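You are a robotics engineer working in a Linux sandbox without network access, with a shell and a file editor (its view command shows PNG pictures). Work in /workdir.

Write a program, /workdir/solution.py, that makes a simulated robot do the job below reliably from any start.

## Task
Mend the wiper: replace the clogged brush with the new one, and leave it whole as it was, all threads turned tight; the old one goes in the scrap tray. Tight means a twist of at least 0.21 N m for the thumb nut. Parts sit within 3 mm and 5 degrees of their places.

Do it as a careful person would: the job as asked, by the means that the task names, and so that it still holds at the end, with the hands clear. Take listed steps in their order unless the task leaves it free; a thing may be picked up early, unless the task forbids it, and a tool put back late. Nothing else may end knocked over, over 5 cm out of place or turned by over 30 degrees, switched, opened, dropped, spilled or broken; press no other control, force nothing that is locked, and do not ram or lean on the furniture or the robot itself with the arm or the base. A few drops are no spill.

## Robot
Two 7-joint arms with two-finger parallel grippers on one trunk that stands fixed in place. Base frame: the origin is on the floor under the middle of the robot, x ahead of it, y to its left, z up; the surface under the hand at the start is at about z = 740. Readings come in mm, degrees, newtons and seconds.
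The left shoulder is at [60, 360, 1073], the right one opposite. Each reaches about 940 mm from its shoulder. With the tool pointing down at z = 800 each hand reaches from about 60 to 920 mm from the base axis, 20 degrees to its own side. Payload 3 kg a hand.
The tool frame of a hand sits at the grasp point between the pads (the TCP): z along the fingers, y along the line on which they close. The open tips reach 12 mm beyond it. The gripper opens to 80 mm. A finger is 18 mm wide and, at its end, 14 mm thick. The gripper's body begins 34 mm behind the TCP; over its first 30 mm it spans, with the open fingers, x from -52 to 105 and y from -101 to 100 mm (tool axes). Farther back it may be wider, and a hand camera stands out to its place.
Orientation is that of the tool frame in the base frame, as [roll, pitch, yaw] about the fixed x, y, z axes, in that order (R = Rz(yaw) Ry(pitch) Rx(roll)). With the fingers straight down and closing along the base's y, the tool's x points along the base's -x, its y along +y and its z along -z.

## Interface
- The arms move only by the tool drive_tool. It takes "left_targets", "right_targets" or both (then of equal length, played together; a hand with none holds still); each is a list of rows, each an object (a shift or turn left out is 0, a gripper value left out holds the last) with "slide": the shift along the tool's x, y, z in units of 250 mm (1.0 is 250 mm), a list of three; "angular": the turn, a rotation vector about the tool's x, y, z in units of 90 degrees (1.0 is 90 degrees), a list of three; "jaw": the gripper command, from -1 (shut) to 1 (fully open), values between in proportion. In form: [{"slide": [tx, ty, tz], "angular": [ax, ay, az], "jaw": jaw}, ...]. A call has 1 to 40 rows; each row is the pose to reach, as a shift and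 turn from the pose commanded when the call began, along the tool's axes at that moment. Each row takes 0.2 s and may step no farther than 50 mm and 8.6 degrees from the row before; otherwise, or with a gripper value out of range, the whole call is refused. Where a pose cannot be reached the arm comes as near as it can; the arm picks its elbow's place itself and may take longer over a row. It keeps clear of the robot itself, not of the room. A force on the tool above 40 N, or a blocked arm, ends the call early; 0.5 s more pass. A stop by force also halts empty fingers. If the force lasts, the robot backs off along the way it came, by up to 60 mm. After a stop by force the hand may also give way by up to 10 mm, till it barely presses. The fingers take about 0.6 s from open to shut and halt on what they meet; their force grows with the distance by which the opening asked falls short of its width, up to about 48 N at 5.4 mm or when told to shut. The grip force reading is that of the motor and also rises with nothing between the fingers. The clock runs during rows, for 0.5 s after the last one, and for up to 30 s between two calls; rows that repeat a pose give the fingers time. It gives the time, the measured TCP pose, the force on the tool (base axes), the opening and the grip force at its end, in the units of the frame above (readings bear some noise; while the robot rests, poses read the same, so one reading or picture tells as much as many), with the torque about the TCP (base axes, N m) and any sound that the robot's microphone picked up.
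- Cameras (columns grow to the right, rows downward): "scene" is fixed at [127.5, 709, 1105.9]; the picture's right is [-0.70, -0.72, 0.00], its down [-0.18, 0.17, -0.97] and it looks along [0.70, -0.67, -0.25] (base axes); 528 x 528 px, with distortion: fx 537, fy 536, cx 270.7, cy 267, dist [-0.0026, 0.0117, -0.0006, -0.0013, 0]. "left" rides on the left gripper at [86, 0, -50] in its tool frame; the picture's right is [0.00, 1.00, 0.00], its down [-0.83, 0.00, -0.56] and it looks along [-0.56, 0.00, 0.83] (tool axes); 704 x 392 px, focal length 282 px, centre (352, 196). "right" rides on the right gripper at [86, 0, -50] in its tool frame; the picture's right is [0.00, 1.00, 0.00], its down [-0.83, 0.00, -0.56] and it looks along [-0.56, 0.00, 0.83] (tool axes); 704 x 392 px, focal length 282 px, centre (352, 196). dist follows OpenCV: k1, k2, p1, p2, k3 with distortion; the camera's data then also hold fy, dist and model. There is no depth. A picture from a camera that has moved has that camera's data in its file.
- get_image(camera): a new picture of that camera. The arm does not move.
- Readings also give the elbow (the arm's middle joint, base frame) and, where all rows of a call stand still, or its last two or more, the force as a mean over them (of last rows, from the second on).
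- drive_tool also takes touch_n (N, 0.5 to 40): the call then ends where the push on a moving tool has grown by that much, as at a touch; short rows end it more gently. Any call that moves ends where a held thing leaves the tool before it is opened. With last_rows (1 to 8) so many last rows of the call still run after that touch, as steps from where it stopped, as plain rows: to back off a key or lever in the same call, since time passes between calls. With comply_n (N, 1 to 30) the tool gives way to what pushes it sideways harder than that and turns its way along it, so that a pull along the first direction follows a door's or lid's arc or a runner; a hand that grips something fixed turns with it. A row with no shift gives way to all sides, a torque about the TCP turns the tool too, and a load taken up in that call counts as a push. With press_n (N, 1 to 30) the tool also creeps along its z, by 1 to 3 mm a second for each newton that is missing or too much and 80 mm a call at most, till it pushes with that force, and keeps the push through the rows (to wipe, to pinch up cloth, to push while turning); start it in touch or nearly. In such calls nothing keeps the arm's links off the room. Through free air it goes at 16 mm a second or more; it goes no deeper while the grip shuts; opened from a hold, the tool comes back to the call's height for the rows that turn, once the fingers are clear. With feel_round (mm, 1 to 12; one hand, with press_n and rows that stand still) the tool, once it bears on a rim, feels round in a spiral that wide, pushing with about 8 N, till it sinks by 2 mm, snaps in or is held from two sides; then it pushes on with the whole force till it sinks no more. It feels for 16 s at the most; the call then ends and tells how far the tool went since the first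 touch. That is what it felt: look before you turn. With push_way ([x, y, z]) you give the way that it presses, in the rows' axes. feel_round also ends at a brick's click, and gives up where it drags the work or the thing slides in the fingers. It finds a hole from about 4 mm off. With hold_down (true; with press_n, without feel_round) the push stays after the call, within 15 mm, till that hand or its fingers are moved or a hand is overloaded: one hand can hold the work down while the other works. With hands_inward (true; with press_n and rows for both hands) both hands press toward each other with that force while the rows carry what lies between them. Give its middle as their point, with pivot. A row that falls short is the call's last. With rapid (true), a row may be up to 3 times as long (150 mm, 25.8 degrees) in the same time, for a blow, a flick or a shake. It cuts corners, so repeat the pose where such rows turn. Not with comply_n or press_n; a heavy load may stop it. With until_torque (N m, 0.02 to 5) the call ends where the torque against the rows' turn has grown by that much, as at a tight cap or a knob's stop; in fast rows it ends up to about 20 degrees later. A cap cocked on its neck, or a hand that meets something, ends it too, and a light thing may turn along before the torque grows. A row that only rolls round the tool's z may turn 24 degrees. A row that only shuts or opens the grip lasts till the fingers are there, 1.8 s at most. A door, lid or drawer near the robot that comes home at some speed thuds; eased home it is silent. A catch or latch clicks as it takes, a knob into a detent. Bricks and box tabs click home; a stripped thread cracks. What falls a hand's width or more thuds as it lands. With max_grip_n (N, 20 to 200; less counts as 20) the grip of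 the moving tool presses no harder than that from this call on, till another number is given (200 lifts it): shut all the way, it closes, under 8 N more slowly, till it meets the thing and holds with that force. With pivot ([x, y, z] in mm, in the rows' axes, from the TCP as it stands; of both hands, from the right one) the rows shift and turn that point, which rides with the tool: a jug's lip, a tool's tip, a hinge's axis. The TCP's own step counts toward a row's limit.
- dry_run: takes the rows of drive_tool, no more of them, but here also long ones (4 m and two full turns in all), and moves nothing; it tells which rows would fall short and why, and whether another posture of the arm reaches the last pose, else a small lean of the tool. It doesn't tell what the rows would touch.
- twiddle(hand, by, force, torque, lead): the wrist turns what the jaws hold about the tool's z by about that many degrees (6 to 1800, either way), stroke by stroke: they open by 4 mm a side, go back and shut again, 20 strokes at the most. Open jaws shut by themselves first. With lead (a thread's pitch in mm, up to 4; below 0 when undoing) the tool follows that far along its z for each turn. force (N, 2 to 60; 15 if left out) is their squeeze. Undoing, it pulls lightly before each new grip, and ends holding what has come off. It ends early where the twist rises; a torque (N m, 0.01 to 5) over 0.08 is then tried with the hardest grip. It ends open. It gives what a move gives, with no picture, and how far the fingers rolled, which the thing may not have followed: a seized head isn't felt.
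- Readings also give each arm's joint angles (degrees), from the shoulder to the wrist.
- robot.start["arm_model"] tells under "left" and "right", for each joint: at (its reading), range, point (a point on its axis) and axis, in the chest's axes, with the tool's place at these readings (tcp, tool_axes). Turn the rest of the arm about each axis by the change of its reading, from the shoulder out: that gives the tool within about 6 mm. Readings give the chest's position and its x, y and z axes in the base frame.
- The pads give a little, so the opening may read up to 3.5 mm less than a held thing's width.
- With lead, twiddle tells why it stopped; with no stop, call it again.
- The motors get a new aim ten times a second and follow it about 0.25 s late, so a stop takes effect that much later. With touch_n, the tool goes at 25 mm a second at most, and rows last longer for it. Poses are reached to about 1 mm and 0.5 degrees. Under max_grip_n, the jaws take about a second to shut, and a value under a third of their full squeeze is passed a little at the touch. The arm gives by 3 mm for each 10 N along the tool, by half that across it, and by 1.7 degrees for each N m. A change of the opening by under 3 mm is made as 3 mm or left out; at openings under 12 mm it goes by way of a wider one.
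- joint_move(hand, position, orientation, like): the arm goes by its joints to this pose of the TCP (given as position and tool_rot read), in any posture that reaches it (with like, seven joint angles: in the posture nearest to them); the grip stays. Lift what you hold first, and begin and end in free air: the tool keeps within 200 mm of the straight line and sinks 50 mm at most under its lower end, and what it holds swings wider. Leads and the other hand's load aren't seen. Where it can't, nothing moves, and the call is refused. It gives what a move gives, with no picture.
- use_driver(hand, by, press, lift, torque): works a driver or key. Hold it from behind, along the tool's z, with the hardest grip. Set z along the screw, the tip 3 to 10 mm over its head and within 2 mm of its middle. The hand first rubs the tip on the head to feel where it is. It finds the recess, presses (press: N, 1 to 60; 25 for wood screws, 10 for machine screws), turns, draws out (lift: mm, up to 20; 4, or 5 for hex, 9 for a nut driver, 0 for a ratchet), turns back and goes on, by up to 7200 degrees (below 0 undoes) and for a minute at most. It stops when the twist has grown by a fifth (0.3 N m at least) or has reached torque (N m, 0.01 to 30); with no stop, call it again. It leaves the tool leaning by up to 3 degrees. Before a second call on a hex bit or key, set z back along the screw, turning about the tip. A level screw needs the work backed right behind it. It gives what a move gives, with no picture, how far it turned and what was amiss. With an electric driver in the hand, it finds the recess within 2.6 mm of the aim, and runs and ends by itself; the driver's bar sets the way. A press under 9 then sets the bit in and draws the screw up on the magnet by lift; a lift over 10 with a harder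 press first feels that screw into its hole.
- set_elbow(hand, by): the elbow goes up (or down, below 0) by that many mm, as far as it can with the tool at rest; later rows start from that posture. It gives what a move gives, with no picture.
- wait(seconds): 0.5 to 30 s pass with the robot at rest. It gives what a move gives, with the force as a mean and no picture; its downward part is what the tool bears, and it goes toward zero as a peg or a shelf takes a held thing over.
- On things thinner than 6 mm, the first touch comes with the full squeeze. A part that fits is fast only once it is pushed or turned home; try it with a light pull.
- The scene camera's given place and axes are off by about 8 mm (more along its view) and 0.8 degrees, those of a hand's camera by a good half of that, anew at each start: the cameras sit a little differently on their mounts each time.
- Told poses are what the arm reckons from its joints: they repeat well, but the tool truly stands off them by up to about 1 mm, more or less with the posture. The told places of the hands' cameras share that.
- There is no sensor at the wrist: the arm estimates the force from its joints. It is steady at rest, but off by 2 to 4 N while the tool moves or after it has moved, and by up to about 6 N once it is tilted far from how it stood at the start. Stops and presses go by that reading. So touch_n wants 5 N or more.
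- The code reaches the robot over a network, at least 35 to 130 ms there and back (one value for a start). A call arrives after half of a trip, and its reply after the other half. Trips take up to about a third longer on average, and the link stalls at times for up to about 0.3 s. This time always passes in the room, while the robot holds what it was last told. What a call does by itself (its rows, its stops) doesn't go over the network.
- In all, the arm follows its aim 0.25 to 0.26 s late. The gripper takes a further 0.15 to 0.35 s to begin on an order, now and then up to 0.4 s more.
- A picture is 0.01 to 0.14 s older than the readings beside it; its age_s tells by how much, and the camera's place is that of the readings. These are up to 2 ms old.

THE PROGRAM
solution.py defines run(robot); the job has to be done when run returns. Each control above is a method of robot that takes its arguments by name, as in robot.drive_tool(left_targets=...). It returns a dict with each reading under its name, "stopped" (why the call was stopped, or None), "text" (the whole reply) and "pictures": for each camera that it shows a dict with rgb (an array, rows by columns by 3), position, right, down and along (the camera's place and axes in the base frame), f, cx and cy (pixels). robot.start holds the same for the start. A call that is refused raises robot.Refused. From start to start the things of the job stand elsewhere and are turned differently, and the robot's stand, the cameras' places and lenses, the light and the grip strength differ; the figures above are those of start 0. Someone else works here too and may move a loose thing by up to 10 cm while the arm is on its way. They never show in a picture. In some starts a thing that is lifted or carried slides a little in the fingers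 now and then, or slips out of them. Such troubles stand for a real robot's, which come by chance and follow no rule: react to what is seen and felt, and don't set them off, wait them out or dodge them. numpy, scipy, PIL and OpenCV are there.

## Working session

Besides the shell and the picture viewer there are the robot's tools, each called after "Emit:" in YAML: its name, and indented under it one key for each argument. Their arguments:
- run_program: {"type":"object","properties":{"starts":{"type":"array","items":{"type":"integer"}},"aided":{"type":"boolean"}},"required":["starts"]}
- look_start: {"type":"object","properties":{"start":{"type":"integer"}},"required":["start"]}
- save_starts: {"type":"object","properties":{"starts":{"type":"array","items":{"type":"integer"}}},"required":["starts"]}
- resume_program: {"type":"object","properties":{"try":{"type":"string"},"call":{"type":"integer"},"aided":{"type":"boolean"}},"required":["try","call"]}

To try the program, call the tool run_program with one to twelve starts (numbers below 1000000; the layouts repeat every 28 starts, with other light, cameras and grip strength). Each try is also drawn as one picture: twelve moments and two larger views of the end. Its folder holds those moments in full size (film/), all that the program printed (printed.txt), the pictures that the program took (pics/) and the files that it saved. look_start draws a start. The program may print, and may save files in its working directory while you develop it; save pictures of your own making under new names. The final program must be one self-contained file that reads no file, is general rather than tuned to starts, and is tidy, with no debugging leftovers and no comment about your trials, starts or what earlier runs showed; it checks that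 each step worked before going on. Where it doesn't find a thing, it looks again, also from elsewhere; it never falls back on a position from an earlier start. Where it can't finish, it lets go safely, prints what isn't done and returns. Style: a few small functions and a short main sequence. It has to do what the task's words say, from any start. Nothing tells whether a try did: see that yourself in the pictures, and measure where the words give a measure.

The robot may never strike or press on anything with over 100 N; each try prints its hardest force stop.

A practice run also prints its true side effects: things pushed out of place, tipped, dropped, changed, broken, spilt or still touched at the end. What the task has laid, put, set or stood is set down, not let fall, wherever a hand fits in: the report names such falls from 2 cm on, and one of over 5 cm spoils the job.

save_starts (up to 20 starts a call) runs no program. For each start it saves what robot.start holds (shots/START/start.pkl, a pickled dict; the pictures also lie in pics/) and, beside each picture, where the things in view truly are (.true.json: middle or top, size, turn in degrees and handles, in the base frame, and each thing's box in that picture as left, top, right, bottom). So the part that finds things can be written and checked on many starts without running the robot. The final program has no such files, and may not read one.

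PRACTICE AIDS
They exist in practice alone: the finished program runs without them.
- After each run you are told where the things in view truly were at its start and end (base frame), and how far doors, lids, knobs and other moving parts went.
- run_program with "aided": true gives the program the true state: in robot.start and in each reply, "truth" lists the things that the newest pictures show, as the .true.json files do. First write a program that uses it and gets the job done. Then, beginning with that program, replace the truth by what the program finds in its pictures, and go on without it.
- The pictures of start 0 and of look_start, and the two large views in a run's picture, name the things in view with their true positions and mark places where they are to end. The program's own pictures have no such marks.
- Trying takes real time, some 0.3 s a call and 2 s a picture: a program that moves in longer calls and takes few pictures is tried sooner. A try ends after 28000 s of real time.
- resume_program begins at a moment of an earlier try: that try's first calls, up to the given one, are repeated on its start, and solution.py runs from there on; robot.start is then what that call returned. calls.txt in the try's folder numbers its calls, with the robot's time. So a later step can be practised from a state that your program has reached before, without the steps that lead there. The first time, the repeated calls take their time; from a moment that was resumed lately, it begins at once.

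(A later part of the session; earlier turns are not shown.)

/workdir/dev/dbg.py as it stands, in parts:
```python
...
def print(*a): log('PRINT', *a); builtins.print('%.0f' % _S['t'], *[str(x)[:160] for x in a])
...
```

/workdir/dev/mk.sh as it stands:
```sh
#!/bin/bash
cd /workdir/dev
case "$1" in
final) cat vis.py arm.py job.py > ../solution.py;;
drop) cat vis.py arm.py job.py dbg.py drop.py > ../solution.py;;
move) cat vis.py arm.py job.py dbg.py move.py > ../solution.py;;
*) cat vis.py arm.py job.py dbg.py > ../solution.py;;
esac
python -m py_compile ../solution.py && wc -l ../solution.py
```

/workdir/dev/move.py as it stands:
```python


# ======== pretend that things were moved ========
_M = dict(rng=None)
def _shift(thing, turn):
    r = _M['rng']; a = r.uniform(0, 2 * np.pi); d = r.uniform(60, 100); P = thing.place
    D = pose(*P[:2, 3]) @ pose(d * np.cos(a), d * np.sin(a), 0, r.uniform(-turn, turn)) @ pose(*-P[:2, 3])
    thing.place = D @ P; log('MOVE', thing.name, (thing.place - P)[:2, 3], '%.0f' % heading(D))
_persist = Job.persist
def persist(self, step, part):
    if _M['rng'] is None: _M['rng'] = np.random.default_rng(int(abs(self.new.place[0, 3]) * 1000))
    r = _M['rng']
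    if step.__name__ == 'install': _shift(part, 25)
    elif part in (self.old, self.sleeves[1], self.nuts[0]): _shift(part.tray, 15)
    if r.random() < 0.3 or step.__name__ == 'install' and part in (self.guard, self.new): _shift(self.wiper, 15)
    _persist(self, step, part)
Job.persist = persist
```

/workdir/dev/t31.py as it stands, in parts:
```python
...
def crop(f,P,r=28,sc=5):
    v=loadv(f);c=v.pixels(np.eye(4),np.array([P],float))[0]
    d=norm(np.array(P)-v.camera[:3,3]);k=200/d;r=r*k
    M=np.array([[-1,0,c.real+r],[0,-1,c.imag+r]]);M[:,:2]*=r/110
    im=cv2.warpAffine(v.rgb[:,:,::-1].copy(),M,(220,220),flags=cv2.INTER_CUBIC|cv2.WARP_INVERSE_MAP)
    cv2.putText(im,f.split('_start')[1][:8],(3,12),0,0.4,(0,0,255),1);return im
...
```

Emit:
resume_program:
  try: "035_start4306"
  call: 436
  aided: true

```text
start 4306: the program ran to its end; ended at 873 s after 108 calls; force stops 0; side effects: wh guard is still touched; picture: runs/037_start4306/film.png
truly, at the start (base frame, mm): orange flap bar middle [766.0, 100.0, 794.0], turned -90.0 degrees; spacer bar middle [745.0, 100.0, 804.0], turned -90.0 degrees; brush middle [849.0, 405.0, 750.0], turned -69.0 degrees; spacer sleeve middle [745.0, 136.0, 832.0], turned -90.0 degrees; spacer sleeve middle [745.0, 64.0, 832.0], turned -90.0 degrees; finger guard middle [742.0, 100.0, 855.0], turned -90.0 degrees; thumb nut middle [745.0, 136.0, 855.0], turned -90.0 degrees; thumb nut middle [745.0, 64.0, 855.0], turned -90.0 degrees; clogged brush middle [729.0, 100.0, 816.0], turned -90.0 degrees; scrap top [795.0, -200.0, 744.0], turned -90.0 degrees; parts tray middle [650.0, 370.0, 746.0], turned -90.0 degrees; wiper block middle [745.0, 100.0, 802.0], turned -90.0 degrees; scrap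 tray middle [795.0, -200.0, 755.0], turned -90.0 degrees; spares tray middle [850.0, 406.0, 747.0], turned -72.0 degrees
truly, at the end (base frame, mm): orange flap bar middle [762.0, 102.0, 794.0], turned -89.0 degrees; spacer bar middle [741.0, 102.0, 804.0], turned -89.0 degrees; brush middle [726.0, 100.0, 816.0], turned -88.0 degrees; spacer sleeve middle [741.0, 137.0, 832.0], turned -90.0 degrees; finger guard middle [738.0, 101.0, 855.0], turned -88.0 degrees; thumb nut middle [740.0, 137.0, 855.0], turned 57.0 degrees; thumb nut middle [604.0, 291.0, 752.0], turned 69.0 degrees; clogged brush middle [794.0, -200.0, 750.0], turned -90.0 degrees; scrap top [795.0, -200.0, 744.0], turned -90.0 degrees; wiper block middle [741.0, 101.0, 802.0], turned -89.0 degrees; parts tray middle [650.0, 370.0, 746.0], turned -90.0 degrees; leaflet middle [1030.0, 51.0, 873.0], turned -89.0 degrees; spares tray middle [850.0, 406.0, 747.0], turned -72.0 degrees; scrap tray middle [795.0, -200.0, 755.0], turned -90.0 degrees
start [743.3, 135.4, 861.0] [180.0, 0.1, -108.4] 41.8 ([-2.0], [-90.0])
zero open 0.107 0.005
zero shut 0.195 ([-2.0], [-90.0])
-2:-0.31/-0.17 0:-0.36/-0.24 3:-0.36/-0.22 6:-0.24/-0.16 9:-0.17/-0.07 12:-0.14/-0.18 15:-0.22/0.03 18:-0.29/-0.14 22:-0.15/-0.04 25:-0.07/-0.14 28:-0.09/-0.02 31:-0.06/0.03 34:-0.01/0.10 37:-0.02/0.07 40:-0.07/-0.05 43:-0.12/-0.10 46:-0.11/-0.08 49:0.01/0.02 52:-0.05/-0.06 56:0.04/0.06 56:-0.01/-0.02 56:0.01/0.01 57:0.03/0.01 57:0.02/0.02 57:0.00/0.00 57:0.03/0.04 57:0.02/0.03 57:0.07/0.03 57:0.04/0.05 57:0.00/0.01 guard [-89.0] w 26.6 grip 42.0
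open 0.053
```

```bash
cd /workdir && dev/mk.sh final && cmp solution.py dev/final_030.py && echo same && cat dev/vis.py
```

```text
1003 ../solution.py
same
"""Replaces the wiper's clogged brush, guided by the two hand cameras.

Every thing is a small model of boxes and rods whose edges are laid on the pictures.
Lengths are in mm and angles in degrees; places are 4 x 4 frames.
"""
import copy
import itertools
from collections import namedtuple
from dataclasses import dataclass
from functools import cache, partial

import cv2
import numpy as np
from numpy.linalg import inv, norm
from scipy.ndimage import gaussian_filter1d
from scipy.spatial import cKDTree
from scipy.spatial.transform import Rotation


# ---------------------------------------------------------------- frames and solids

def nudge(six):
    """The frames for rows of x, y, z, yaw, pitch and roll."""
    six = np.asarray(six, float)
    frames = np.tile(np.eye(4), six.shape[:-1] + (1, 1))
    frames[..., :3, :3] = Rotation.from_euler("ZYX", six[..., 3:], degrees=True).as_matrix()
    frames[..., :3, 3] = six[..., :3]
    return frames


def pose(x=0, y=0, z=0, yaw=0, pitch=0, roll=0):
    return nudge([x, y, z, yaw, pitch, roll])


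def up(height):
    return pose(z=height)


def apart(one, other):
    return norm(one[..., :3, 3] - other[..., :3, 3], axis=-1)


def carry(frames, points):
    return points @ frames[..., :3, :3].swapaxes(-1, -2) + frames[..., None, :3, 3]


def heading(frame):
    return np.degrees(np.arctan2(-frame[0, 1], frame[1, 1]))


def grid(ranges, steps):
    axes = [np.arange(-round(r / s), round(r / s) + 1) * s for r, s in zip(ranges, steps)]
    return np.stack(np.meshgrid(*axes), -1).reshape(-1, len(axes))


Solid = namedtuple("Solid", "round middle half drawn")


def box(x, y, z, drawn=True):
    """A box between pairs of bounds; a single number makes it flat along that axis."""
    bounds = np.array([np.broadcast_to(pair, 2) for pair in (x, y, z)], float)
    return Solid(False, bounds.mean(1), np.ptp(bounds, axis=1) / 2, drawn)


def rod(radius, z, y=0):
    return box((-radius, radius), (y - radius, y + radius), z)._replace(round=True)


def moved(solids, by):
    return [solid._replace(middle=solid.middle + by) for solid in solids]


def middle(solids, place):
    """The place of the middle of a thing's main solid."""
    return place @ pose(*solids[0].middle)


def outline(solid, eye, gap):
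    """Points on a solid's edges, their directions, and how many of their two faces look toward eye."""
    half, eye, rows, lines = solid.half, eye - solid.middle, [], []
    signs = [(1, -1) if extent else (1,) for extent in half]
    if solid.round:
        angle = np.linspace(0, 2 * np.pi, int(3 * np.pi * half[0] / gap), endpoint=False)
        out = np.c_[np.cos(angle), np.sin(angle), 0 * angle]
        for level in signs[2]:
            faces = 1 * (out @ eye > half[0]) + (level * eye[2] > half[2])
            rows.append(np.c_[(out + [0, 0, level]) * half, np.cross([0, 0, 1], out), faces])
        aside = np.arccos(half[0] / max(norm(eye[:2]), half[0]))
        for angle in np.arctan2(eye[1], eye[0]) + np.array([aside, -aside]):
            lines.append((half * [np.cos(angle), np.sin(angle), 0], 2, 1))
    else:
        for axis in range(3):
            for corner in itertools.product(*signs[:axis], (0,), *signs[axis + 1:]):
                lines.append((half * corner, axis, np.sum(eye * corner > half)))
    for centre, axis, faces in lines:
        count = int(2 * half[axis] / gap)
        way = np.tile(np.eye(3)[axis], (count, 1))
        along = (np.arange(count) + 0.5 - count / 2) * gap
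        rows.append(np.c_[centre + way * along[:, None], way, [faces] * count])
    rows = np.vstack(rows)
    return rows[:, :3] + solid.middle, rows[:, 3:6], rows[:, 6] if half.all() else np.ones(len(rows))


def hides(solid, eye, points):
    """Which of the points the solid covers, seen from eye."""
    half = np.maximum(solid.half - 0.1, 0)
    start, ray = points - solid.middle, eye - points + 1e-9
    ends = np.sort([(-half - start) / ray, (half - start) / ray], axis=0)
    enter, leave = ends[0].max(1), ends[1].min(1)
    if solid.round:
        flat = (ray[:, :2] ** 2).sum(1)
        nearest = -(start[:, :2] * ray[:, :2]).sum(1) / flat
        chord = np.sqrt(np.maximum(nearest ** 2 - ((start[:, :2] ** 2).sum(1) - half[0] ** 2) / flat, 0))
        enter, leave = np.maximum(enter, nearest - chord), np.minimum(leave, nearest + chord)
    return np.maximum(enter, 0) < np.minimum(leave, 1)


def hidden(covers, eye, points):
    """Which of the points the covers (pairs of solids and their place) hide from eye."""
    result = np.zeros(len(points), bool)
    for solids, place in covers:
        own = carry(inv(place), np.vstack([eye, points]))
        for solid in solids:
            result |= hides(solid, own[0], own[1:])
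    return result


def outlines(solids, eye, gap):
    """The outlines of a thing's solids, less what the thing itself hides from eye."""
    points, ways, faces = map(np.concatenate, zip(*[outline(s, eye, gap) for s in solids if s.drawn]))
    keep = (faces > 0) & ~hidden([(solids, np.eye(4))], eye, points)
    return points[keep], ways[keep], faces[keep]


def resting(solids, frame):
    """The frame, shifted till the middle of the solids is over the origin and their lowest point at its height."""
    points = carry(frame, np.vstack([outline(solid, np.zeros(3), 2)[0] for solid in solids]))
    return pose(*-(points.min(0) + points.max(0))[:2] / 2, -points[:, 2].min()) @ frame


# ---------------------------------------------------------------- shapes
# The wiper's frame is under its middle, with x to its back. A part's frame is on its underside,
# on the axis of its bore or midway between its two holes.

def tray_shape(x, y, rim):
    rims = [line for side in (1, -1) for line in (box(side * x, (-y, y), rim), box((-x, x), side * y, rim))]
    return [box((-x, x), (-y, y), FLOOR, drawn=False), *rims]


STUD, TIP, FLOOR = 36, 124, 4  # the studs' distance from the middle, their height, and that of a tray's floor
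BODY = [box((-58.9, 58.9), (-84.4, 84.4), 13.6), box((-21.2, 21.2), (-59.4, 59.4), 49.5),
        box(-22.5, (-35, 35), (23.1, 41.1)), box((-21, 21), (-59, 59), (0, 49), drawn=False),
        box((-11.9, 11.9), (-59.8, 59.8), (50, 58)), box((12, 55.3), (-13, 13), 54.5),
        box((-11.9, 11.9), (-59.8, 59.8), (58, 70)), rod(3.8, (50, 122), STUD), rod(3.8, (50, 122), -STUD)]
BRUSH = [box((-11.9, 11.9), (-59.8, 59.8), (0, 12)), rod(4.5, 12, STUD), rod(4.5, 12, -STUD),
         box((-45, -12), (-27, 27), (0, 12.5), drawn=False)]
SLEEVE = [rod(12, (0.7, 19.7)), rod(4.3, 19.7), rod(5.2, 20.2)]
GUARD = [box((-34, 27.9), (-60, 60), (0, 4.5)), box((-34, -29.5), (-19.8, 19.8), (4.5, 25.5)),
         rod(4.5, 4.5, STUD), rod(4.5, 4.5, -STUD)]
NUT = [rod(13.6, (6.1, 15.9)), rod(7.4, (0.3, 6.1)), rod(5.3, 15.9), rod(4.2, 14.9), rod(4.6, 0.3)]
PARTS_TRAY = tray_shape(73.5, 133.5, 12)
SCRAP_TRAY, SPARES_TRAY = tray_shape(63.5, 98.5, 30), tray_shape(63.5, 98.5, 14)
PADS = [box(x, side * np.array(y), z) for side in (1, -1)
        for x, y, z in ((9, (41, 49), 9.95), (-9, (41, 49), -5.05), (9, 49.45, (-5, 9)))]

# Bounds on red, green over red and blue over red, against the picture's median colour.
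YELLOW, BROWN = ((0.4, 0.72, 0), (3, 1.05, 0.8)), ((0.15, 0.7, 0.2), (0.8, 1, 0.8))
BLACK, GREY = ((0, 0.85, 0.85), (0.65, 1.3, 1.5)), ((0.25, 0.8, 0.75), (2.5, 1.25, 1.45))
RED, BLUE = ((0.5, 0, 0), (2, 0.65, 0.65)), ((0, 1.1, 1.5), (0.9, 4, 7))


def fingers(width):
    """Boxes round the two fingers, in the tool's frame."""
    return [box((-10, 10), side * (width / 2 + np.array(y)), z) for side in (1, -1)
            for y, z in (((1, 17), (-13, 13)), ((4, 32), (-30, -2)), ((12, 70), (-60, -15)))]


@cache
def gripper(width):
    """Points all over the fingers and the gripper's body, in the tool's frame."""
    body = [box((-52, 105), (-101, 101), -34), box(-52, (-101, 101), (-220, -34)), box(105, (-101, 101), (-90, -34))]
    return np.vstack([solid.middle + grid(solid.half, (solid.half + 1e-6) / np.ceil(solid.half / 5 + 1e-6))
                      for solid in fingers(width) + body])


# ---------------------------------------------------------------- seeing

STANDING = [5, 5, 1, 3, 0.01, 0.01]  # how far a fit may shift and turn a thing that stands on the bench


class View:
    """A hand camera's picture. Pixels and directions in it are complex numbers."""

    def __init__(self, picture, tool, mount, width):
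        self.image = np.asarray(picture["rgb"], np.float32)
        self.focal, self.centre = picture["f"], complex(picture["cx"], picture["cy"])
        self.tool, self.camera, self.width, self.covers = tool, tool @ mount, width, []
        soft = cv2.GaussianBlur(self.image, (0, 0), 1.0)
        self.tint = (soft + 1) / np.median(soft + 1, axis=(0, 1))
        self.tint[..., 1:] /= self.tint[..., :1]
        shade = np.log(soft + 30)
        slope = cv2.Sobel(shade, -1, 1, 0) + 1j * cv2.Sobel(shade, -1, 0, 1)
        twice = (slope ** 2).sum(2)
        field = cv2.GaussianBlur(np.dstack([twice.real, twice.imag, (abs(slope) ** 2).sum(2)]), (0, 0), 1.0)
        self.grain = (field[..., 0] + 1j * field[..., 1]) / (field[..., 2] + 0.08)

    def behind(self, *covers):
        """The same view, less what the fingers and these covers hide."""
        view = copy.copy(self)
        view.covers = [(fingers(self.width), self.tool), *covers]
        return view

    def pixels(self, places, points):
        seen = carry(inv(self.camera) @ places, points)
        return (seen[..., 0] + 1j * seen[..., 1]) / np.maximum(seen[..., 2], 1) * self.focal + self.centre

    def project(self, places, points, ways):
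        """The pixels of edge points, and the edges' normals there in pixels per mm."""
        at = self.pixels(places, points)
        return at, 1j * (self.pixels(places, points + ways) - at) + 1e-9

    def read(self, layer, at):
        """A layer's values at these pixels, and which of them lie in the picture."""
        row, column = np.rint(at.imag).astype(int), np.rint(at.real).astype(int)
        rows, columns = np.clip(row, 3, layer.shape[0] - 4), np.clip(column, 3, layer.shape[1] - 4)
        return layer[rows, columns], (rows == row) & (columns == column)

    def shows(self, points):
        inside = self.read(self.grain, self.pixels(np.eye(4), points))[1]
        return inside & ~hidden(self.covers, self.camera[:3, 3], points)

    def shows_colour(self, colour, points):
        tint = self.read(self.tint, self.pixels(np.eye(4), points))[0]
        result = (colour[0] < tint).all(1) & (tint < colour[1]).all(1)
        result[result] = self.shows(points[result])
        return result

    def edges(self, solids, place):
        """The points and directions of those edges of a thing that show, each well apart from the next."""
        eye = (inv(place) @ self.camera)[:3, 3]
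        gap = np.clip(norm(eye - solids[0].middle) / 70, 1.5, 4)
        points, ways, faces = outlines(solids, eye, gap)
        at, normals = self.project(place, points, ways)
        keep = self.shows(carry(place, points)) & (abs(normals) * gap > 1)
        points, ways, faces, at, normals = (a[keep] for a in (points, ways, faces, at, normals / abs(normals)))
        a, b = cKDTree(np.c_[at.real, at.imag]).query_pairs(4.5, output_type="ndarray").T
        twins = (abs((normals[a] / normals[b]).real) > 0.9) & (abs(((at[a] - at[b]) / normals[a]).real) > 0.6)
        doubtful = np.r_[a[twins & (faces[a] >= faces[b])], b[twins & (faces[b] >= faces[a])]]
        return np.delete(points, doubtful, 0), np.delete(ways, doubtful, 0)

    def match(self, places, points, ways):
        """For each place, how well these edges lie on edges of the picture (0 to 1)."""
        every, scores = 1 + len(points) // 200, []
        for some in np.array_split(places, 1 + len(places) // 2000):
            at, normals = self.project(some, points[::every], ways[::every])
            grain, inside = self.read(self.grain, at)
            scores.append(((grain * normals.conj() / normals).real * inside).sum(1) / (at.shape[1] + 5))
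        return np.concatenate(scores)

    def snap(self, at, normals, reach):
        """The sharpest step or line of colour near each pixel, along its normal, and how clear it is."""
        if not len(at):
            return at, np.zeros(0)
        steps, profile = np.arange(-reach - 3, reach + 3.1, 0.5), 0
        for aside in (-1.5j, -0.5j, 0.5j, 1.5j):
            taps = (at[:, None] + (steps + aside) * normals[:, None]).astype(np.complex64)
            profile += cv2.remap(self.image, np.dstack([taps.real, taps.imag]), None, cv2.INTER_CUBIC,
                                 borderMode=cv2.BORDER_REPLICATE) / 4
        light = profile ** 2 / (2 * profile.mean((1, 2), keepdims=True) + 10)
        slope, curve = (gaussian_filter1d(light, 1.6, axis=1, order=k, truncate=6)[:, 5:-5] for k in (1, 2))
        energy = 2 * np.sqrt((slope ** 2 + 2.8 * curve ** 2).sum(2))
        before, here, after, steps = energy[:, :-2], energy[:, 1:-1], energy[:, 2:], steps[6:-6]
        peaks = np.sqrt(here) * ((here > before) & (here >= after)) * np.exp(-0.7 * (steps / reach) ** 2)
        best = np.arange(len(at)), peaks.argmax(1)
        bend = np.maximum(2 * here[best] - before[best] - after[best], 1e-3)
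        offset = steps[best[1]] + np.clip(0.25 * (after[best] - before[best]) / bend, -0.5, 0.5)
        return at + offset * normals, (peaks[best] > 0) * here[best] ** 2 / (here[best] ** 2 + 36)

    def outline_hits(self, solids, place):
        """For each point that shows of a thing's outline, how closely an edge of the picture runs by it (0 to 1)."""
        points, ways, faces = outlines(solids, (inv(place) @ self.camera)[:3, 3], 1.5)
        keep = (faces == 1) & self.shows(carry(place, points))
        at, normals = self.project(place, points[keep], ways[keep])
        found, clear = self.snap(at, normals / abs(normals), 2)
        return clear * np.exp(-abs(found - at) ** 2)


def agreement(views, solids, places):
    """For each of some places close together, how well a thing there fits the views (0 to 1)."""
    edges = [view.edges(solids, places[len(places) // 2]) for view in views]
    scores = [view.match(places, *some) for view, some in zip(views, edges)]
    return np.average(scores, 0, [len(points) + 1e-6 for points, _ in edges])


def fit(views, solids, placed, start, slack, reaches=(4, 3, 2, 2)):
    """The parameters x that lay a thing's edges best on the views; placed(x) gives the thing's place."""
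    x, pull = np.array(start, float), 1 / np.square(slack)

    def misses(x):
        place = placed(x)
        return np.concatenate([clear * ((view.pixels(place, points) - found) / normals).real
                               for view, (points, normals, found, clear) in zip(views, seen)])

    for reach in reaches:
        place, seen = placed(x), []
        for view in views:
            points, ways = view.edges(solids, place)
            at, normals = view.project(place, points, ways)
            seen.append((points, normals / abs(normals), *view.snap(at, normals / abs(normals), reach)))
        base, change = misses(x), np.zeros(len(x))
        slopes = np.array([misses(x + step) - base for step in np.eye(len(x)) / 100]) * 100
        for _ in range(8):
            trusted = slopes / (1 + ((base + change @ slopes) * 3.5 / reach) ** 2)
            change = np.linalg.solve(trusted @ slopes.T + np.diag(pull), pull * (start - x) - trusted @ base)
        x += change
    return x


def settle(views, solids, place, about, ranges, slack):
    """Seeks a thing near place by shifts and turns in the frame about; gives its place and how well it fits."""
    def placed(x):
        return about @ nudge(x) @ inv(about) @ place

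    step = max(apart(middle(solids, place), views[0].camera), 60) / 130
    trials = grid(ranges, [step] * 3 + [1.5 * step] * 3)
    place = placed(fit(views, solids, placed, trials[agreement(views, solids, placed(trials)).argmax()], slack))
    return place, agreement(views, solids, place[None])[0]


def guesses(view, thing, around, radius, lie=np.eye(4)):
    """Rough places, with scores, of a thing that rests within radius of a point, tilted as in the frame lie."""
    step, mark = norm(around - view.camera[:3, 3]) / 100, (lie @ pose(*thing.mark))[:3, 3]
    spots = around + mark + grid([radius, radius, 0], [step] * 3)
    spots = spots[view.shows_colour(thing.colour, spots)]
    if not len(spots):
        return []
    turns = nudge(grid([0, 0, 0, thing.turn if abs(lie[2, 2]) > 0.99 else 180, 0, 0], [3] * 6)) @ pose(*-mark) @ lie
    trials = (nudge(np.c_[spots, 0 * spots])[:, None] @ turns).reshape(-1, 4, 4)
    points, ways, _ = outlines(thing.solids, 2000 * lie[2, :3], 1.5 + thing.solids[0].half[1] / 10)
    lying = abs(ways @ lie[2, :3]) < 0.8
    scores, found = view.match(trials, points[lying], ways[lying]), []
    while len(found) < 5 and scores.max() > 0.2:
        found.append((trials[scores.argmax()].copy(), scores.max()))
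        scores[apart(trials, found[-1][0]) < 3 * step] = 0
    return found


def search(view, thing, around, radius):
    """The likeliest places, with their scores, of a thing that stands level within radius of a point."""
    found = [(*settle([view], thing.solids, start, start, [3, 3, 0, 3, 0, 0], STANDING), rough)
             for start, rough in guesses(view, thing, around, radius)]
    return [(place, min(score, rough + 0.1)) for place, score, rough in found]


def locate(views, thing, start, seen_in):
    """A thing's place, free in all six ways, and its score in several views; start is how it looked in one of them."""
    solids, ray = thing.solids, middle(thing.solids, start)
    ray[:3, :3] = Rotation.align_vectors((ray - seen_in.camera)[:3, 3], [0, 0, 1])[0].as_matrix()
    place, _ = settle(views, solids, start, ray, [0, 0, 25, 0, 15, 15], [5] * 6)
    place, score = settle(views, solids, place, middle(solids, place), [2, 2, 2, 3, 6, 6], [5] * 6)
    hits = np.concatenate([view.outline_hits(solids, place) for view in views])
    patch, core = carry(place, thing.mark + grid([4, 4, 0], [4] * 3)), carry(place, solids[0].middle)
    witnesses = sum(view.shows(core)[0] and view.shows_colour(thing.colour, patch).mean() > 0.3 for view in views)
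    return place, (score + hits.sum() / (len(hits) + 30)) * min(witnesses, 2) / 4


def pad_mount(view):
    """The camera's mount that puts the wide open pads where the picture shows them."""
    tool, _ = settle([view], PADS, view.tool, view.camera, [14, 14, 20, 0, 0, 0], [5, 5, 8, 0.01, 0.01, 0.01])
    return inv(tool) @ view.camera


def refine_mount(views, mount, solids, place):
    """The camera's mount under which views of one thing from several sides agree, and the worst of their scores."""
    def placed(x):
        for view in views:
            view.camera = view.tool @ nudge(x[4:]) @ mount
        return place @ pose(*x[:4])

    x = fit(views, solids, placed, np.zeros(10), [5, 5, 3, 3, 1, 1, 0.01, 0.7, 0.7, 0.7], (6, 5, 4, 3, 2, 2, 2))
    return nudge(x[4:]) @ mount, min(agreement([view], solids, placed(x)[None])[0] for view in views)
```

Emit:
run_program:
  starts: [110,5151,5437,5723,6010,6296,6581,6868]

```text
start 110: the simulator could not run this start; take another

start 5151: the program ran to its end; ended at 1018 s after 548 calls; force stops 0; side effects: none; picture: runs/038_start5151/film.png
truly, at the start (base frame, mm): orange flap bar middle [766.0, 0.0, 794.0], turned -90.0 degrees; spacer bar middle [745.0, 0.0, 804.0], turned -90.0 degrees; brush middle [843.0, 272.0, 750.0], turned -84.0 degrees; spacer sleeve middle [745.0, 36.0, 832.0], turned -90.0 degrees; spacer sleeve middle [745.0, -36.0, 832.0], turned -90.0 degrees; finger guard middle [742.0, 0.0, 855.0], turned -90.0 degrees; thumb nut middle [745.0, 36.0, 855.0], turned -90.0 degrees; thumb nut middle [745.0, -36.0, 855.0], turned -90.0 degrees; clogged brush middle [729.0, 0.0, 816.0], turned -90.0 degrees; scrap top [795.0, -300.0, 744.0], turned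 -90.0 degrees; parts tray middle [650.0, 270.0, 746.0], turned -90.0 degrees; wiper block middle [745.0, 0.0, 802.0], turned -90.0 degrees; scrap tray middle [795.0, -300.0, 755.0], turned -90.0 degrees; spares tray middle [845.0, 273.0, 747.0], turned -87.0 degrees
truly, at the end (base frame, mm): orange flap bar middle [765.0, -1.0, 794.0], turned -89.0 degrees; spacer bar middle [744.0, -1.0, 804.0], turned -89.0 degrees; brush middle [728.0, -1.0, 816.0], turned -89.0 degrees; spacer sleeve middle [744.0, 35.0, 832.0], turned -88.0 degrees; spacer sleeve middle [744.0, -37.0, 832.0], turned -93.0 degrees; finger guard middle [741.0, -1.0, 855.0], turned -89.0 degrees; thumb nut middle [743.0, 35.0, 855.0], turned -2.0 degrees; thumb nut middle [744.0, -37.0, 855.0], turned 29.0 degrees; clogged brush middle [795.0, -300.0, 750.0], turned -90.0 degrees; scrap top [795.0, -300.0, 744.0], turned -90.0 degrees; parts tray middle [650.0, 270.0, 746.0], turned -90.0 degrees; scrap tray middle [795.0, -300.0, 755.0], turned -90.0 degrees; spares tray middle [845.0, 273.0, 747.0], turned -87.0 degrees
The wiper is mended.

start 5437: the program ran to its end; ended at 956 s after 510 calls; force stops 0; side effects: none; picture: runs/038_start5437/film.png
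truly, at the start (base frame, mm): orange flap bar middle [766.0, 0.0, 794.0], turned -90.0 degrees; spacer bar middle [745.0, 0.0, 804.0], turned -90.0 degrees; brush middle [813.0, 274.0, 750.0], turned -87.0 degrees; spacer sleeve middle [745.0, 36.0, 832.0], turned -90.0 degrees; spacer sleeve middle [745.0, -36.0, 832.0], turned -90.0 degrees; finger guard middle [742.0, 0.0, 855.0], turned -90.0 degrees; thumb nut middle [745.0, 36.0, 855.0], turned -90.0 degrees; thumb nut middle [745.0, -36.0, 855.0], turned -90.0 degrees; clogged brush middle [729.0, 0.0, 816.0], turned -90.0 degrees; scrap top [795.0, -300.0, 744.0], turned -90.0 degrees; parts tray middle [650.0, 270.0, 746.0], turned -90.0 degrees; scrap tray middle [795.0, -300.0, 755.0], turned -90.0 degrees; spares tray middle [814.0, 275.0, 747.0], turned -90.0 degrees
truly, at the end (base frame, mm): orange flap bar middle [766.0, 1.0, 794.0], turned -90.0 degrees; spacer bar middle [745.0, 1.0, 804.0], turned -90.0 degrees; brush middle [729.0, 1.0, 816.0], turned -90.0 degrees; spacer sleeve middle [745.0, 36.0, 832.0], turned -89.0 degrees; spacer sleeve middle [744.0, -36.0, 832.0], turned -95.0 degrees; finger guard middle [741.0, 1.0, 855.0], turned -90.0 degrees; thumb nut middle [744.0, 36.0, 855.0], turned 23.0 degrees; thumb nut middle [744.0, -36.0, 855.0], turned -5.0 degrees; clogged brush middle [796.0, -300.0, 750.0], turned -90.0 degrees; scrap top [795.0, -300.0, 744.0], turned -90.0 degrees; parts tray middle [650.0, 270.0, 746.0], turned -90.0 degrees; scrap tray middle [795.0, -300.0, 755.0], turned -90.0 degrees; spares tray middle [814.0, 275.0, 747.0], turned -90.0 degrees
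The wiper is mended.

start 5723: the simulator could not run this start; take another

start 6010: the program ran to its end; ended at 933 s after 486 calls; force stops 0; side effects: none; picture: runs/038_start6010/film.png
truly, at the start (base frame, mm): orange flap bar middle [766.0, 50.0, 794.0], turned -90.0 degrees; spacer bar middle [745.0, 50.0, 804.0], turned -90.0 degrees; brush middle [822.0, 369.0, 750.0], turned -76.0 degrees; spacer sleeve middle [745.0, 86.0, 832.0], turned -90.0 degrees; spacer sleeve middle [745.0, 14.0, 832.0], turned -90.0 degrees; finger guard middle [742.0, 50.0, 855.0], turned -90.0 degrees; thumb nut middle [745.0, 86.0, 855.0], turned -90.0 degrees; thumb nut middle [745.0, 14.0, 855.0], turned -90.0 degrees; clogged brush middle [729.0, 50.0, 816.0], turned -90.0 degrees; scrap top [795.0, -250.0, 744.0], turned -90.0 degrees; scrap tray middle [795.0, -250.0, 755.0], turned -90.0 degrees; parts tray middle [650.0, 320.0, 746.0], turned -90.0 degrees; spares tray middle [824.0, 370.0, 747.0], turned -79.0 degrees; wiper block middle [745.0, 50.0, 802.0], turned -90.0 degrees
truly, at the end (base frame, mm): orange flap bar middle [765.0, 49.0, 794.0], turned -90.0 degrees; spacer bar middle [744.0, 49.0, 804.0], turned -90.0 degrees; brush middle [728.0, 49.0, 816.0], turned -90.0 degrees; spacer sleeve middle [744.0, 86.0, 832.0], turned -87.0 degrees; spacer sleeve middle [744.0, 14.0, 832.0], turned -92.0 degrees; finger guard middle [741.0, 49.0, 855.0], turned -90.0 degrees; thumb nut middle [744.0, 86.0, 855.0], turned 2.0 degrees; thumb nut middle [744.0, 14.0, 855.0], turned 24.0 degrees; clogged brush middle [797.0, -250.0, 750.0], turned -90.0 degrees; scrap top [795.0, -250.0, 744.0], turned -90.0 degrees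; parts tray middle [650.0, 320.0, 746.0], turned -90.0 degrees; spares tray middle [824.0, 370.0, 747.0], turned -79.0 degrees; scrap tray middle [795.0, -250.0, 755.0], turned -90.0 degrees
The wiper is mended.

start 6296: the program ran to its end; ended at 1078 s after 559 calls; force stops 0; side effects: none; picture: runs/038_start6296/film.png
truly, at the start (base frame, mm): orange flap bar middle [766.0, 0.0, 794.0], turned -90.0 degrees; spacer bar middle [745.0, 0.0, 804.0], turned -90.0 degrees; brush middle [821.0, 261.0, 750.0], turned -92.0 degrees; finger guard middle [742.0, 0.0, 855.0], turned -90.0 degrees; thumb nut middle [745.0, 36.0, 855.0], turned -90.0 degrees; thumb nut middle [745.0, -36.0, 855.0], turned -90.0 degrees; clogged brush middle [729.0, 0.0, 816.0], turned -90.0 degrees; scrap top [795.0, -300.0, 744.0], turned -90.0 degrees; parts tray middle [650.0, 270.0, 746.0], turned -90.0 degrees; scrap tray middle [795.0, -300.0, 755.0], turned -90.0 degrees; wiper block middle [745.0, 0.0, 802.0], turned -90.0 degrees; spares tray middle [823.0, 262.0, 747.0], turned -95.0 degrees
truly, at the end (base frame, mm): orange flap bar middle [764.0, -2.0, 794.0], turned -91.0 degrees; spacer bar middle [743.0, -2.0, 804.0], turned -91.0 degrees; brush middle [728.0, -2.0, 816.0], turned -91.0 degrees; spacer sleeve middle [743.0, -37.0, 832.0], turned -96.0 degrees; finger guard middle [740.0, -2.0, 855.0], turned -91.0 degrees; thumb nut middle [743.0, 35.0, 855.0], turned 0.0 degrees; thumb nut middle [742.0, -37.0, 855.0], turned 6.0 degrees; clogged brush middle [796.0, -300.0, 750.0], turned -90.0 degrees; scrap top [795.0, -300.0, 744.0], turned -90.0 degrees; parts tray middle [650.0, 270.0, 746.0], turned -90.0 degrees; scrap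 tray middle [795.0, -300.0, 755.0], turned -90.0 degrees; spares tray middle [823.0, 262.0, 747.0], turned -95.0 degrees
Trouble: the fingers missed the finger guard.
The wiper is mended.

start 6581: the program ran to its end; ended at 943 s after 509 calls; force stops 0; side effects: none; picture: runs/038_start6581/film.png
truly, at the start (base frame, mm): orange flap bar middle [766.0, 50.0, 794.0], turned -90.0 degrees; spacer bar middle [745.0, 50.0, 804.0], turned -90.0 degrees; brush middle [832.0, 363.0, 750.0], turned -100.0 degrees; finger guard middle [742.0, 50.0, 855.0], turned -90.0 degrees; thumb nut middle [745.0, 86.0, 855.0], turned -90.0 degrees; thumb nut middle [745.0, 14.0, 855.0], turned -90.0 degrees; clogged brush middle [729.0, 50.0, 816.0], turned -90.0 degrees; scrap top [795.0, -250.0, 744.0], turned -90.0 degrees; parts tray middle [650.0, 320.0, 746.0], turned -90.0 degrees; wiper block middle [745.0, 50.0, 802.0], turned -90.0 degrees; scrap tray middle [795.0, -250.0, 755.0], turned -90.0 degrees
truly, at the end (base frame, mm): orange flap bar middle [766.0, 49.0, 794.0], turned -91.0 degrees; spacer bar middle [744.0, 49.0, 804.0], turned -91.0 degrees; brush middle [729.0, 50.0, 816.0], turned -91.0 degrees; finger guard middle [741.0, 50.0, 855.0], turned -91.0 degrees; thumb nut middle [744.0, 86.0, 855.0], turned 6.0 degrees; thumb nut middle [743.0, 14.0, 855.0], turned 25.0 degrees; clogged brush middle [797.0, -251.0, 750.0], turned -90.0 degrees; scrap top [795.0, -250.0, 744.0], turned -90.0 degrees; parts tray middle [650.0, 320.0, 746.0], turned -90.0 degrees; spares tray middle [833.0, 363.0, 747.0], turned -103.0 degrees; scrap tray middle [795.0, -250.0, 755.0], turned -90.0 degrees
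The wiper is mended.

start 6868: the program ran to its end; ended at 992 s after 534 calls; force stops 0; side effects: none; picture: runs/038_start6868/film.png
truly, at the start (base frame, mm): orange flap bar middle [766.0, 100.0, 794.0], turned -90.0 degrees; spacer bar middle [745.0, 100.0, 804.0], turned -90.0 degrees; brush middle [866.0, 373.0, 750.0], turned -108.0 degrees; spacer sleeve middle [745.0, 136.0, 832.0], turned -90.0 degrees; spacer sleeve middle [745.0, 64.0, 832.0], turned -90.0 degrees; finger guard middle [742.0, 100.0, 855.0], turned -90.0 degrees; thumb nut middle [745.0, 136.0, 855.0], turned -90.0 degrees; thumb nut middle [745.0, 64.0, 855.0], turned -90.0 degrees; clogged brush middle [729.0, 100.0, 816.0], turned -90.0 degrees; scrap top [795.0, -200.0, 744.0], turned -90.0 degrees; scrap tray middle [795.0, -200.0, 755.0], turned -90.0 degrees; parts tray middle [650.0, 370.0, 746.0], turned -90.0 degrees; wiper block middle [745.0, 100.0, 802.0], turned -90.0 degrees
truly, at the end (base frame, mm): orange flap bar middle [767.0, 100.0, 794.0], turned -90.0 degrees; spacer bar middle [745.0, 100.0, 804.0], turned -90.0 degrees; brush middle [730.0, 99.0, 816.0], turned -90.0 degrees; spacer sleeve middle [745.0, 136.0, 832.0], turned -92.0 degrees; spacer sleeve middle [745.0, 64.0, 832.0], turned -86.0 degrees; finger guard middle [742.0, 99.0, 855.0], turned -90.0 degrees; thumb nut middle [745.0, 136.0, 855.0], turned 8.0 degrees; thumb nut middle [745.0, 64.0, 855.0], turned -1.0 degrees; clogged brush middle [797.0, -201.0, 750.0], turned -90.0 degrees; scrap top [795.0, -200.0, 744.0], turned -90.0 degrees; parts tray middle [650.0, 370.0, 746.0], turned -90.0 degrees; spares tray middle [868.0, 374.0, 747.0], turned -111.0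 degrees; scrap tray middle [795.0, -200.0, 755.0], turned -90.0 degrees
The wiper is mended.
```

```bash
cd /workdir && ls runs/038_start6296/pics | tail -4; ls runs/038_start6296/film; python - <<'EOF'
import glob
from PIL import Image, ImageDraw
runs=['035_start4306','035_start4591','038_start5151','038_start5437','038_start6010','038_start6296','038_start6581','038_start6868']
W,H=470,262
M=Image.new('RGB',(W*3,H*len(runs)//1//1))
M=Image.new('RGB',(W*4,H*4))
for i,r in enumerate(runs):
    p=sorted(glob.glob(f'runs/{r}/pics/*.png'))
    a=Image.open(p[-1]).convert('RGB').resize((W,H))
    f=sorted(glob.glob(f'runs/{r}/film/*'))
    x,y=(i%2)*2*W,(i//2)*H
    M.paste(a,(x,y))
    print(r,p[-1],f[-3:])
    s=[q for q in f if 'scene' in q or True][-1]
    b=Image.open(sorted(f)[11]).convert('RGB'); print(b.size)
    M.paste(b.crop((170,250,170+235,250+131)).resize((W,H),Image.LANCZOS),(x+W,y))
    ImageDraw.Draw(M).text((x+4,y+4),r,fill=(255,0,0))
M.save('dev/ends_038.png')
EOF
```

```text
601_right.json
601_right.png
605_right.json
605_right.png
00_0s.png
01_27s.png
02_63s.png
03_117s.png
04_170s.png
05_249s.png
06_318s.png
07_440s.png
08_544s.png
09_711s.png
10_997s.png
11_1078s.png
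035_start4306 runs/035_start4306/pics/566_left.png ['runs/035_start4306/film/09_640s.png', 'runs/035_start4306/film/10_901s.png', 'runs/035_start4306/film/11_988s.png']
(640, 400)
035_start4591 runs/035_start4591/pics/593_left.png ['runs/035_start4591/film/09_850s.png', 'runs/035_start4591/film/10_945s.png', 'runs/035_start4591/film/11_1066s.png']
(640, 400)
038_start5151 runs/038_start5151/pics/594_right.png ['runs/038_start5151/film/09_668s.png', 'runs/038_start5151/film/10_929s.png', 'runs/038_start5151/film/11_1018s.png']
(640, 400)
038_start5437 runs/038_start5437/pics/555_right.png ['runs/038_start5437/film/09_585s.png', 'runs/038_start5437/film/10_811s.png', 'runs/038_start5437/film/11_956s.png']
(640, 400)
038_start6010 runs/038_start6010/pics/530_left.png ['runs/038_start6010/film/09_595s.png', 'runs/038_start6010/film/10_753s.png', 'runs/038_start6010/film/11_933s.png']
(640, 400)
038_start6296 runs/038_start6296/pics/605_right.png ['runs/038_start6296/film/09_711s.png', 'runs/038_start6296/film/10_997s.png', 'runs/038_start6296/film/11_1078s.png']
(640, 400)
038_start6581 runs/038_start6581/pics/554_left.png ['runs/038_start6581/film/09_590s.png', 'runs/038_start6581/film/10_836s.png', 'runs/038_start6581/film/11_943s.png']
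(640, 400)
038_start6868 runs/038_start6868/pics/579_left.png ['runs/038_start6868/film/09_618s.png', 'runs/038_start6868/film/10_859s.png', 'runs/038_start6868/film/11_992s.png']
(640, 400)
```

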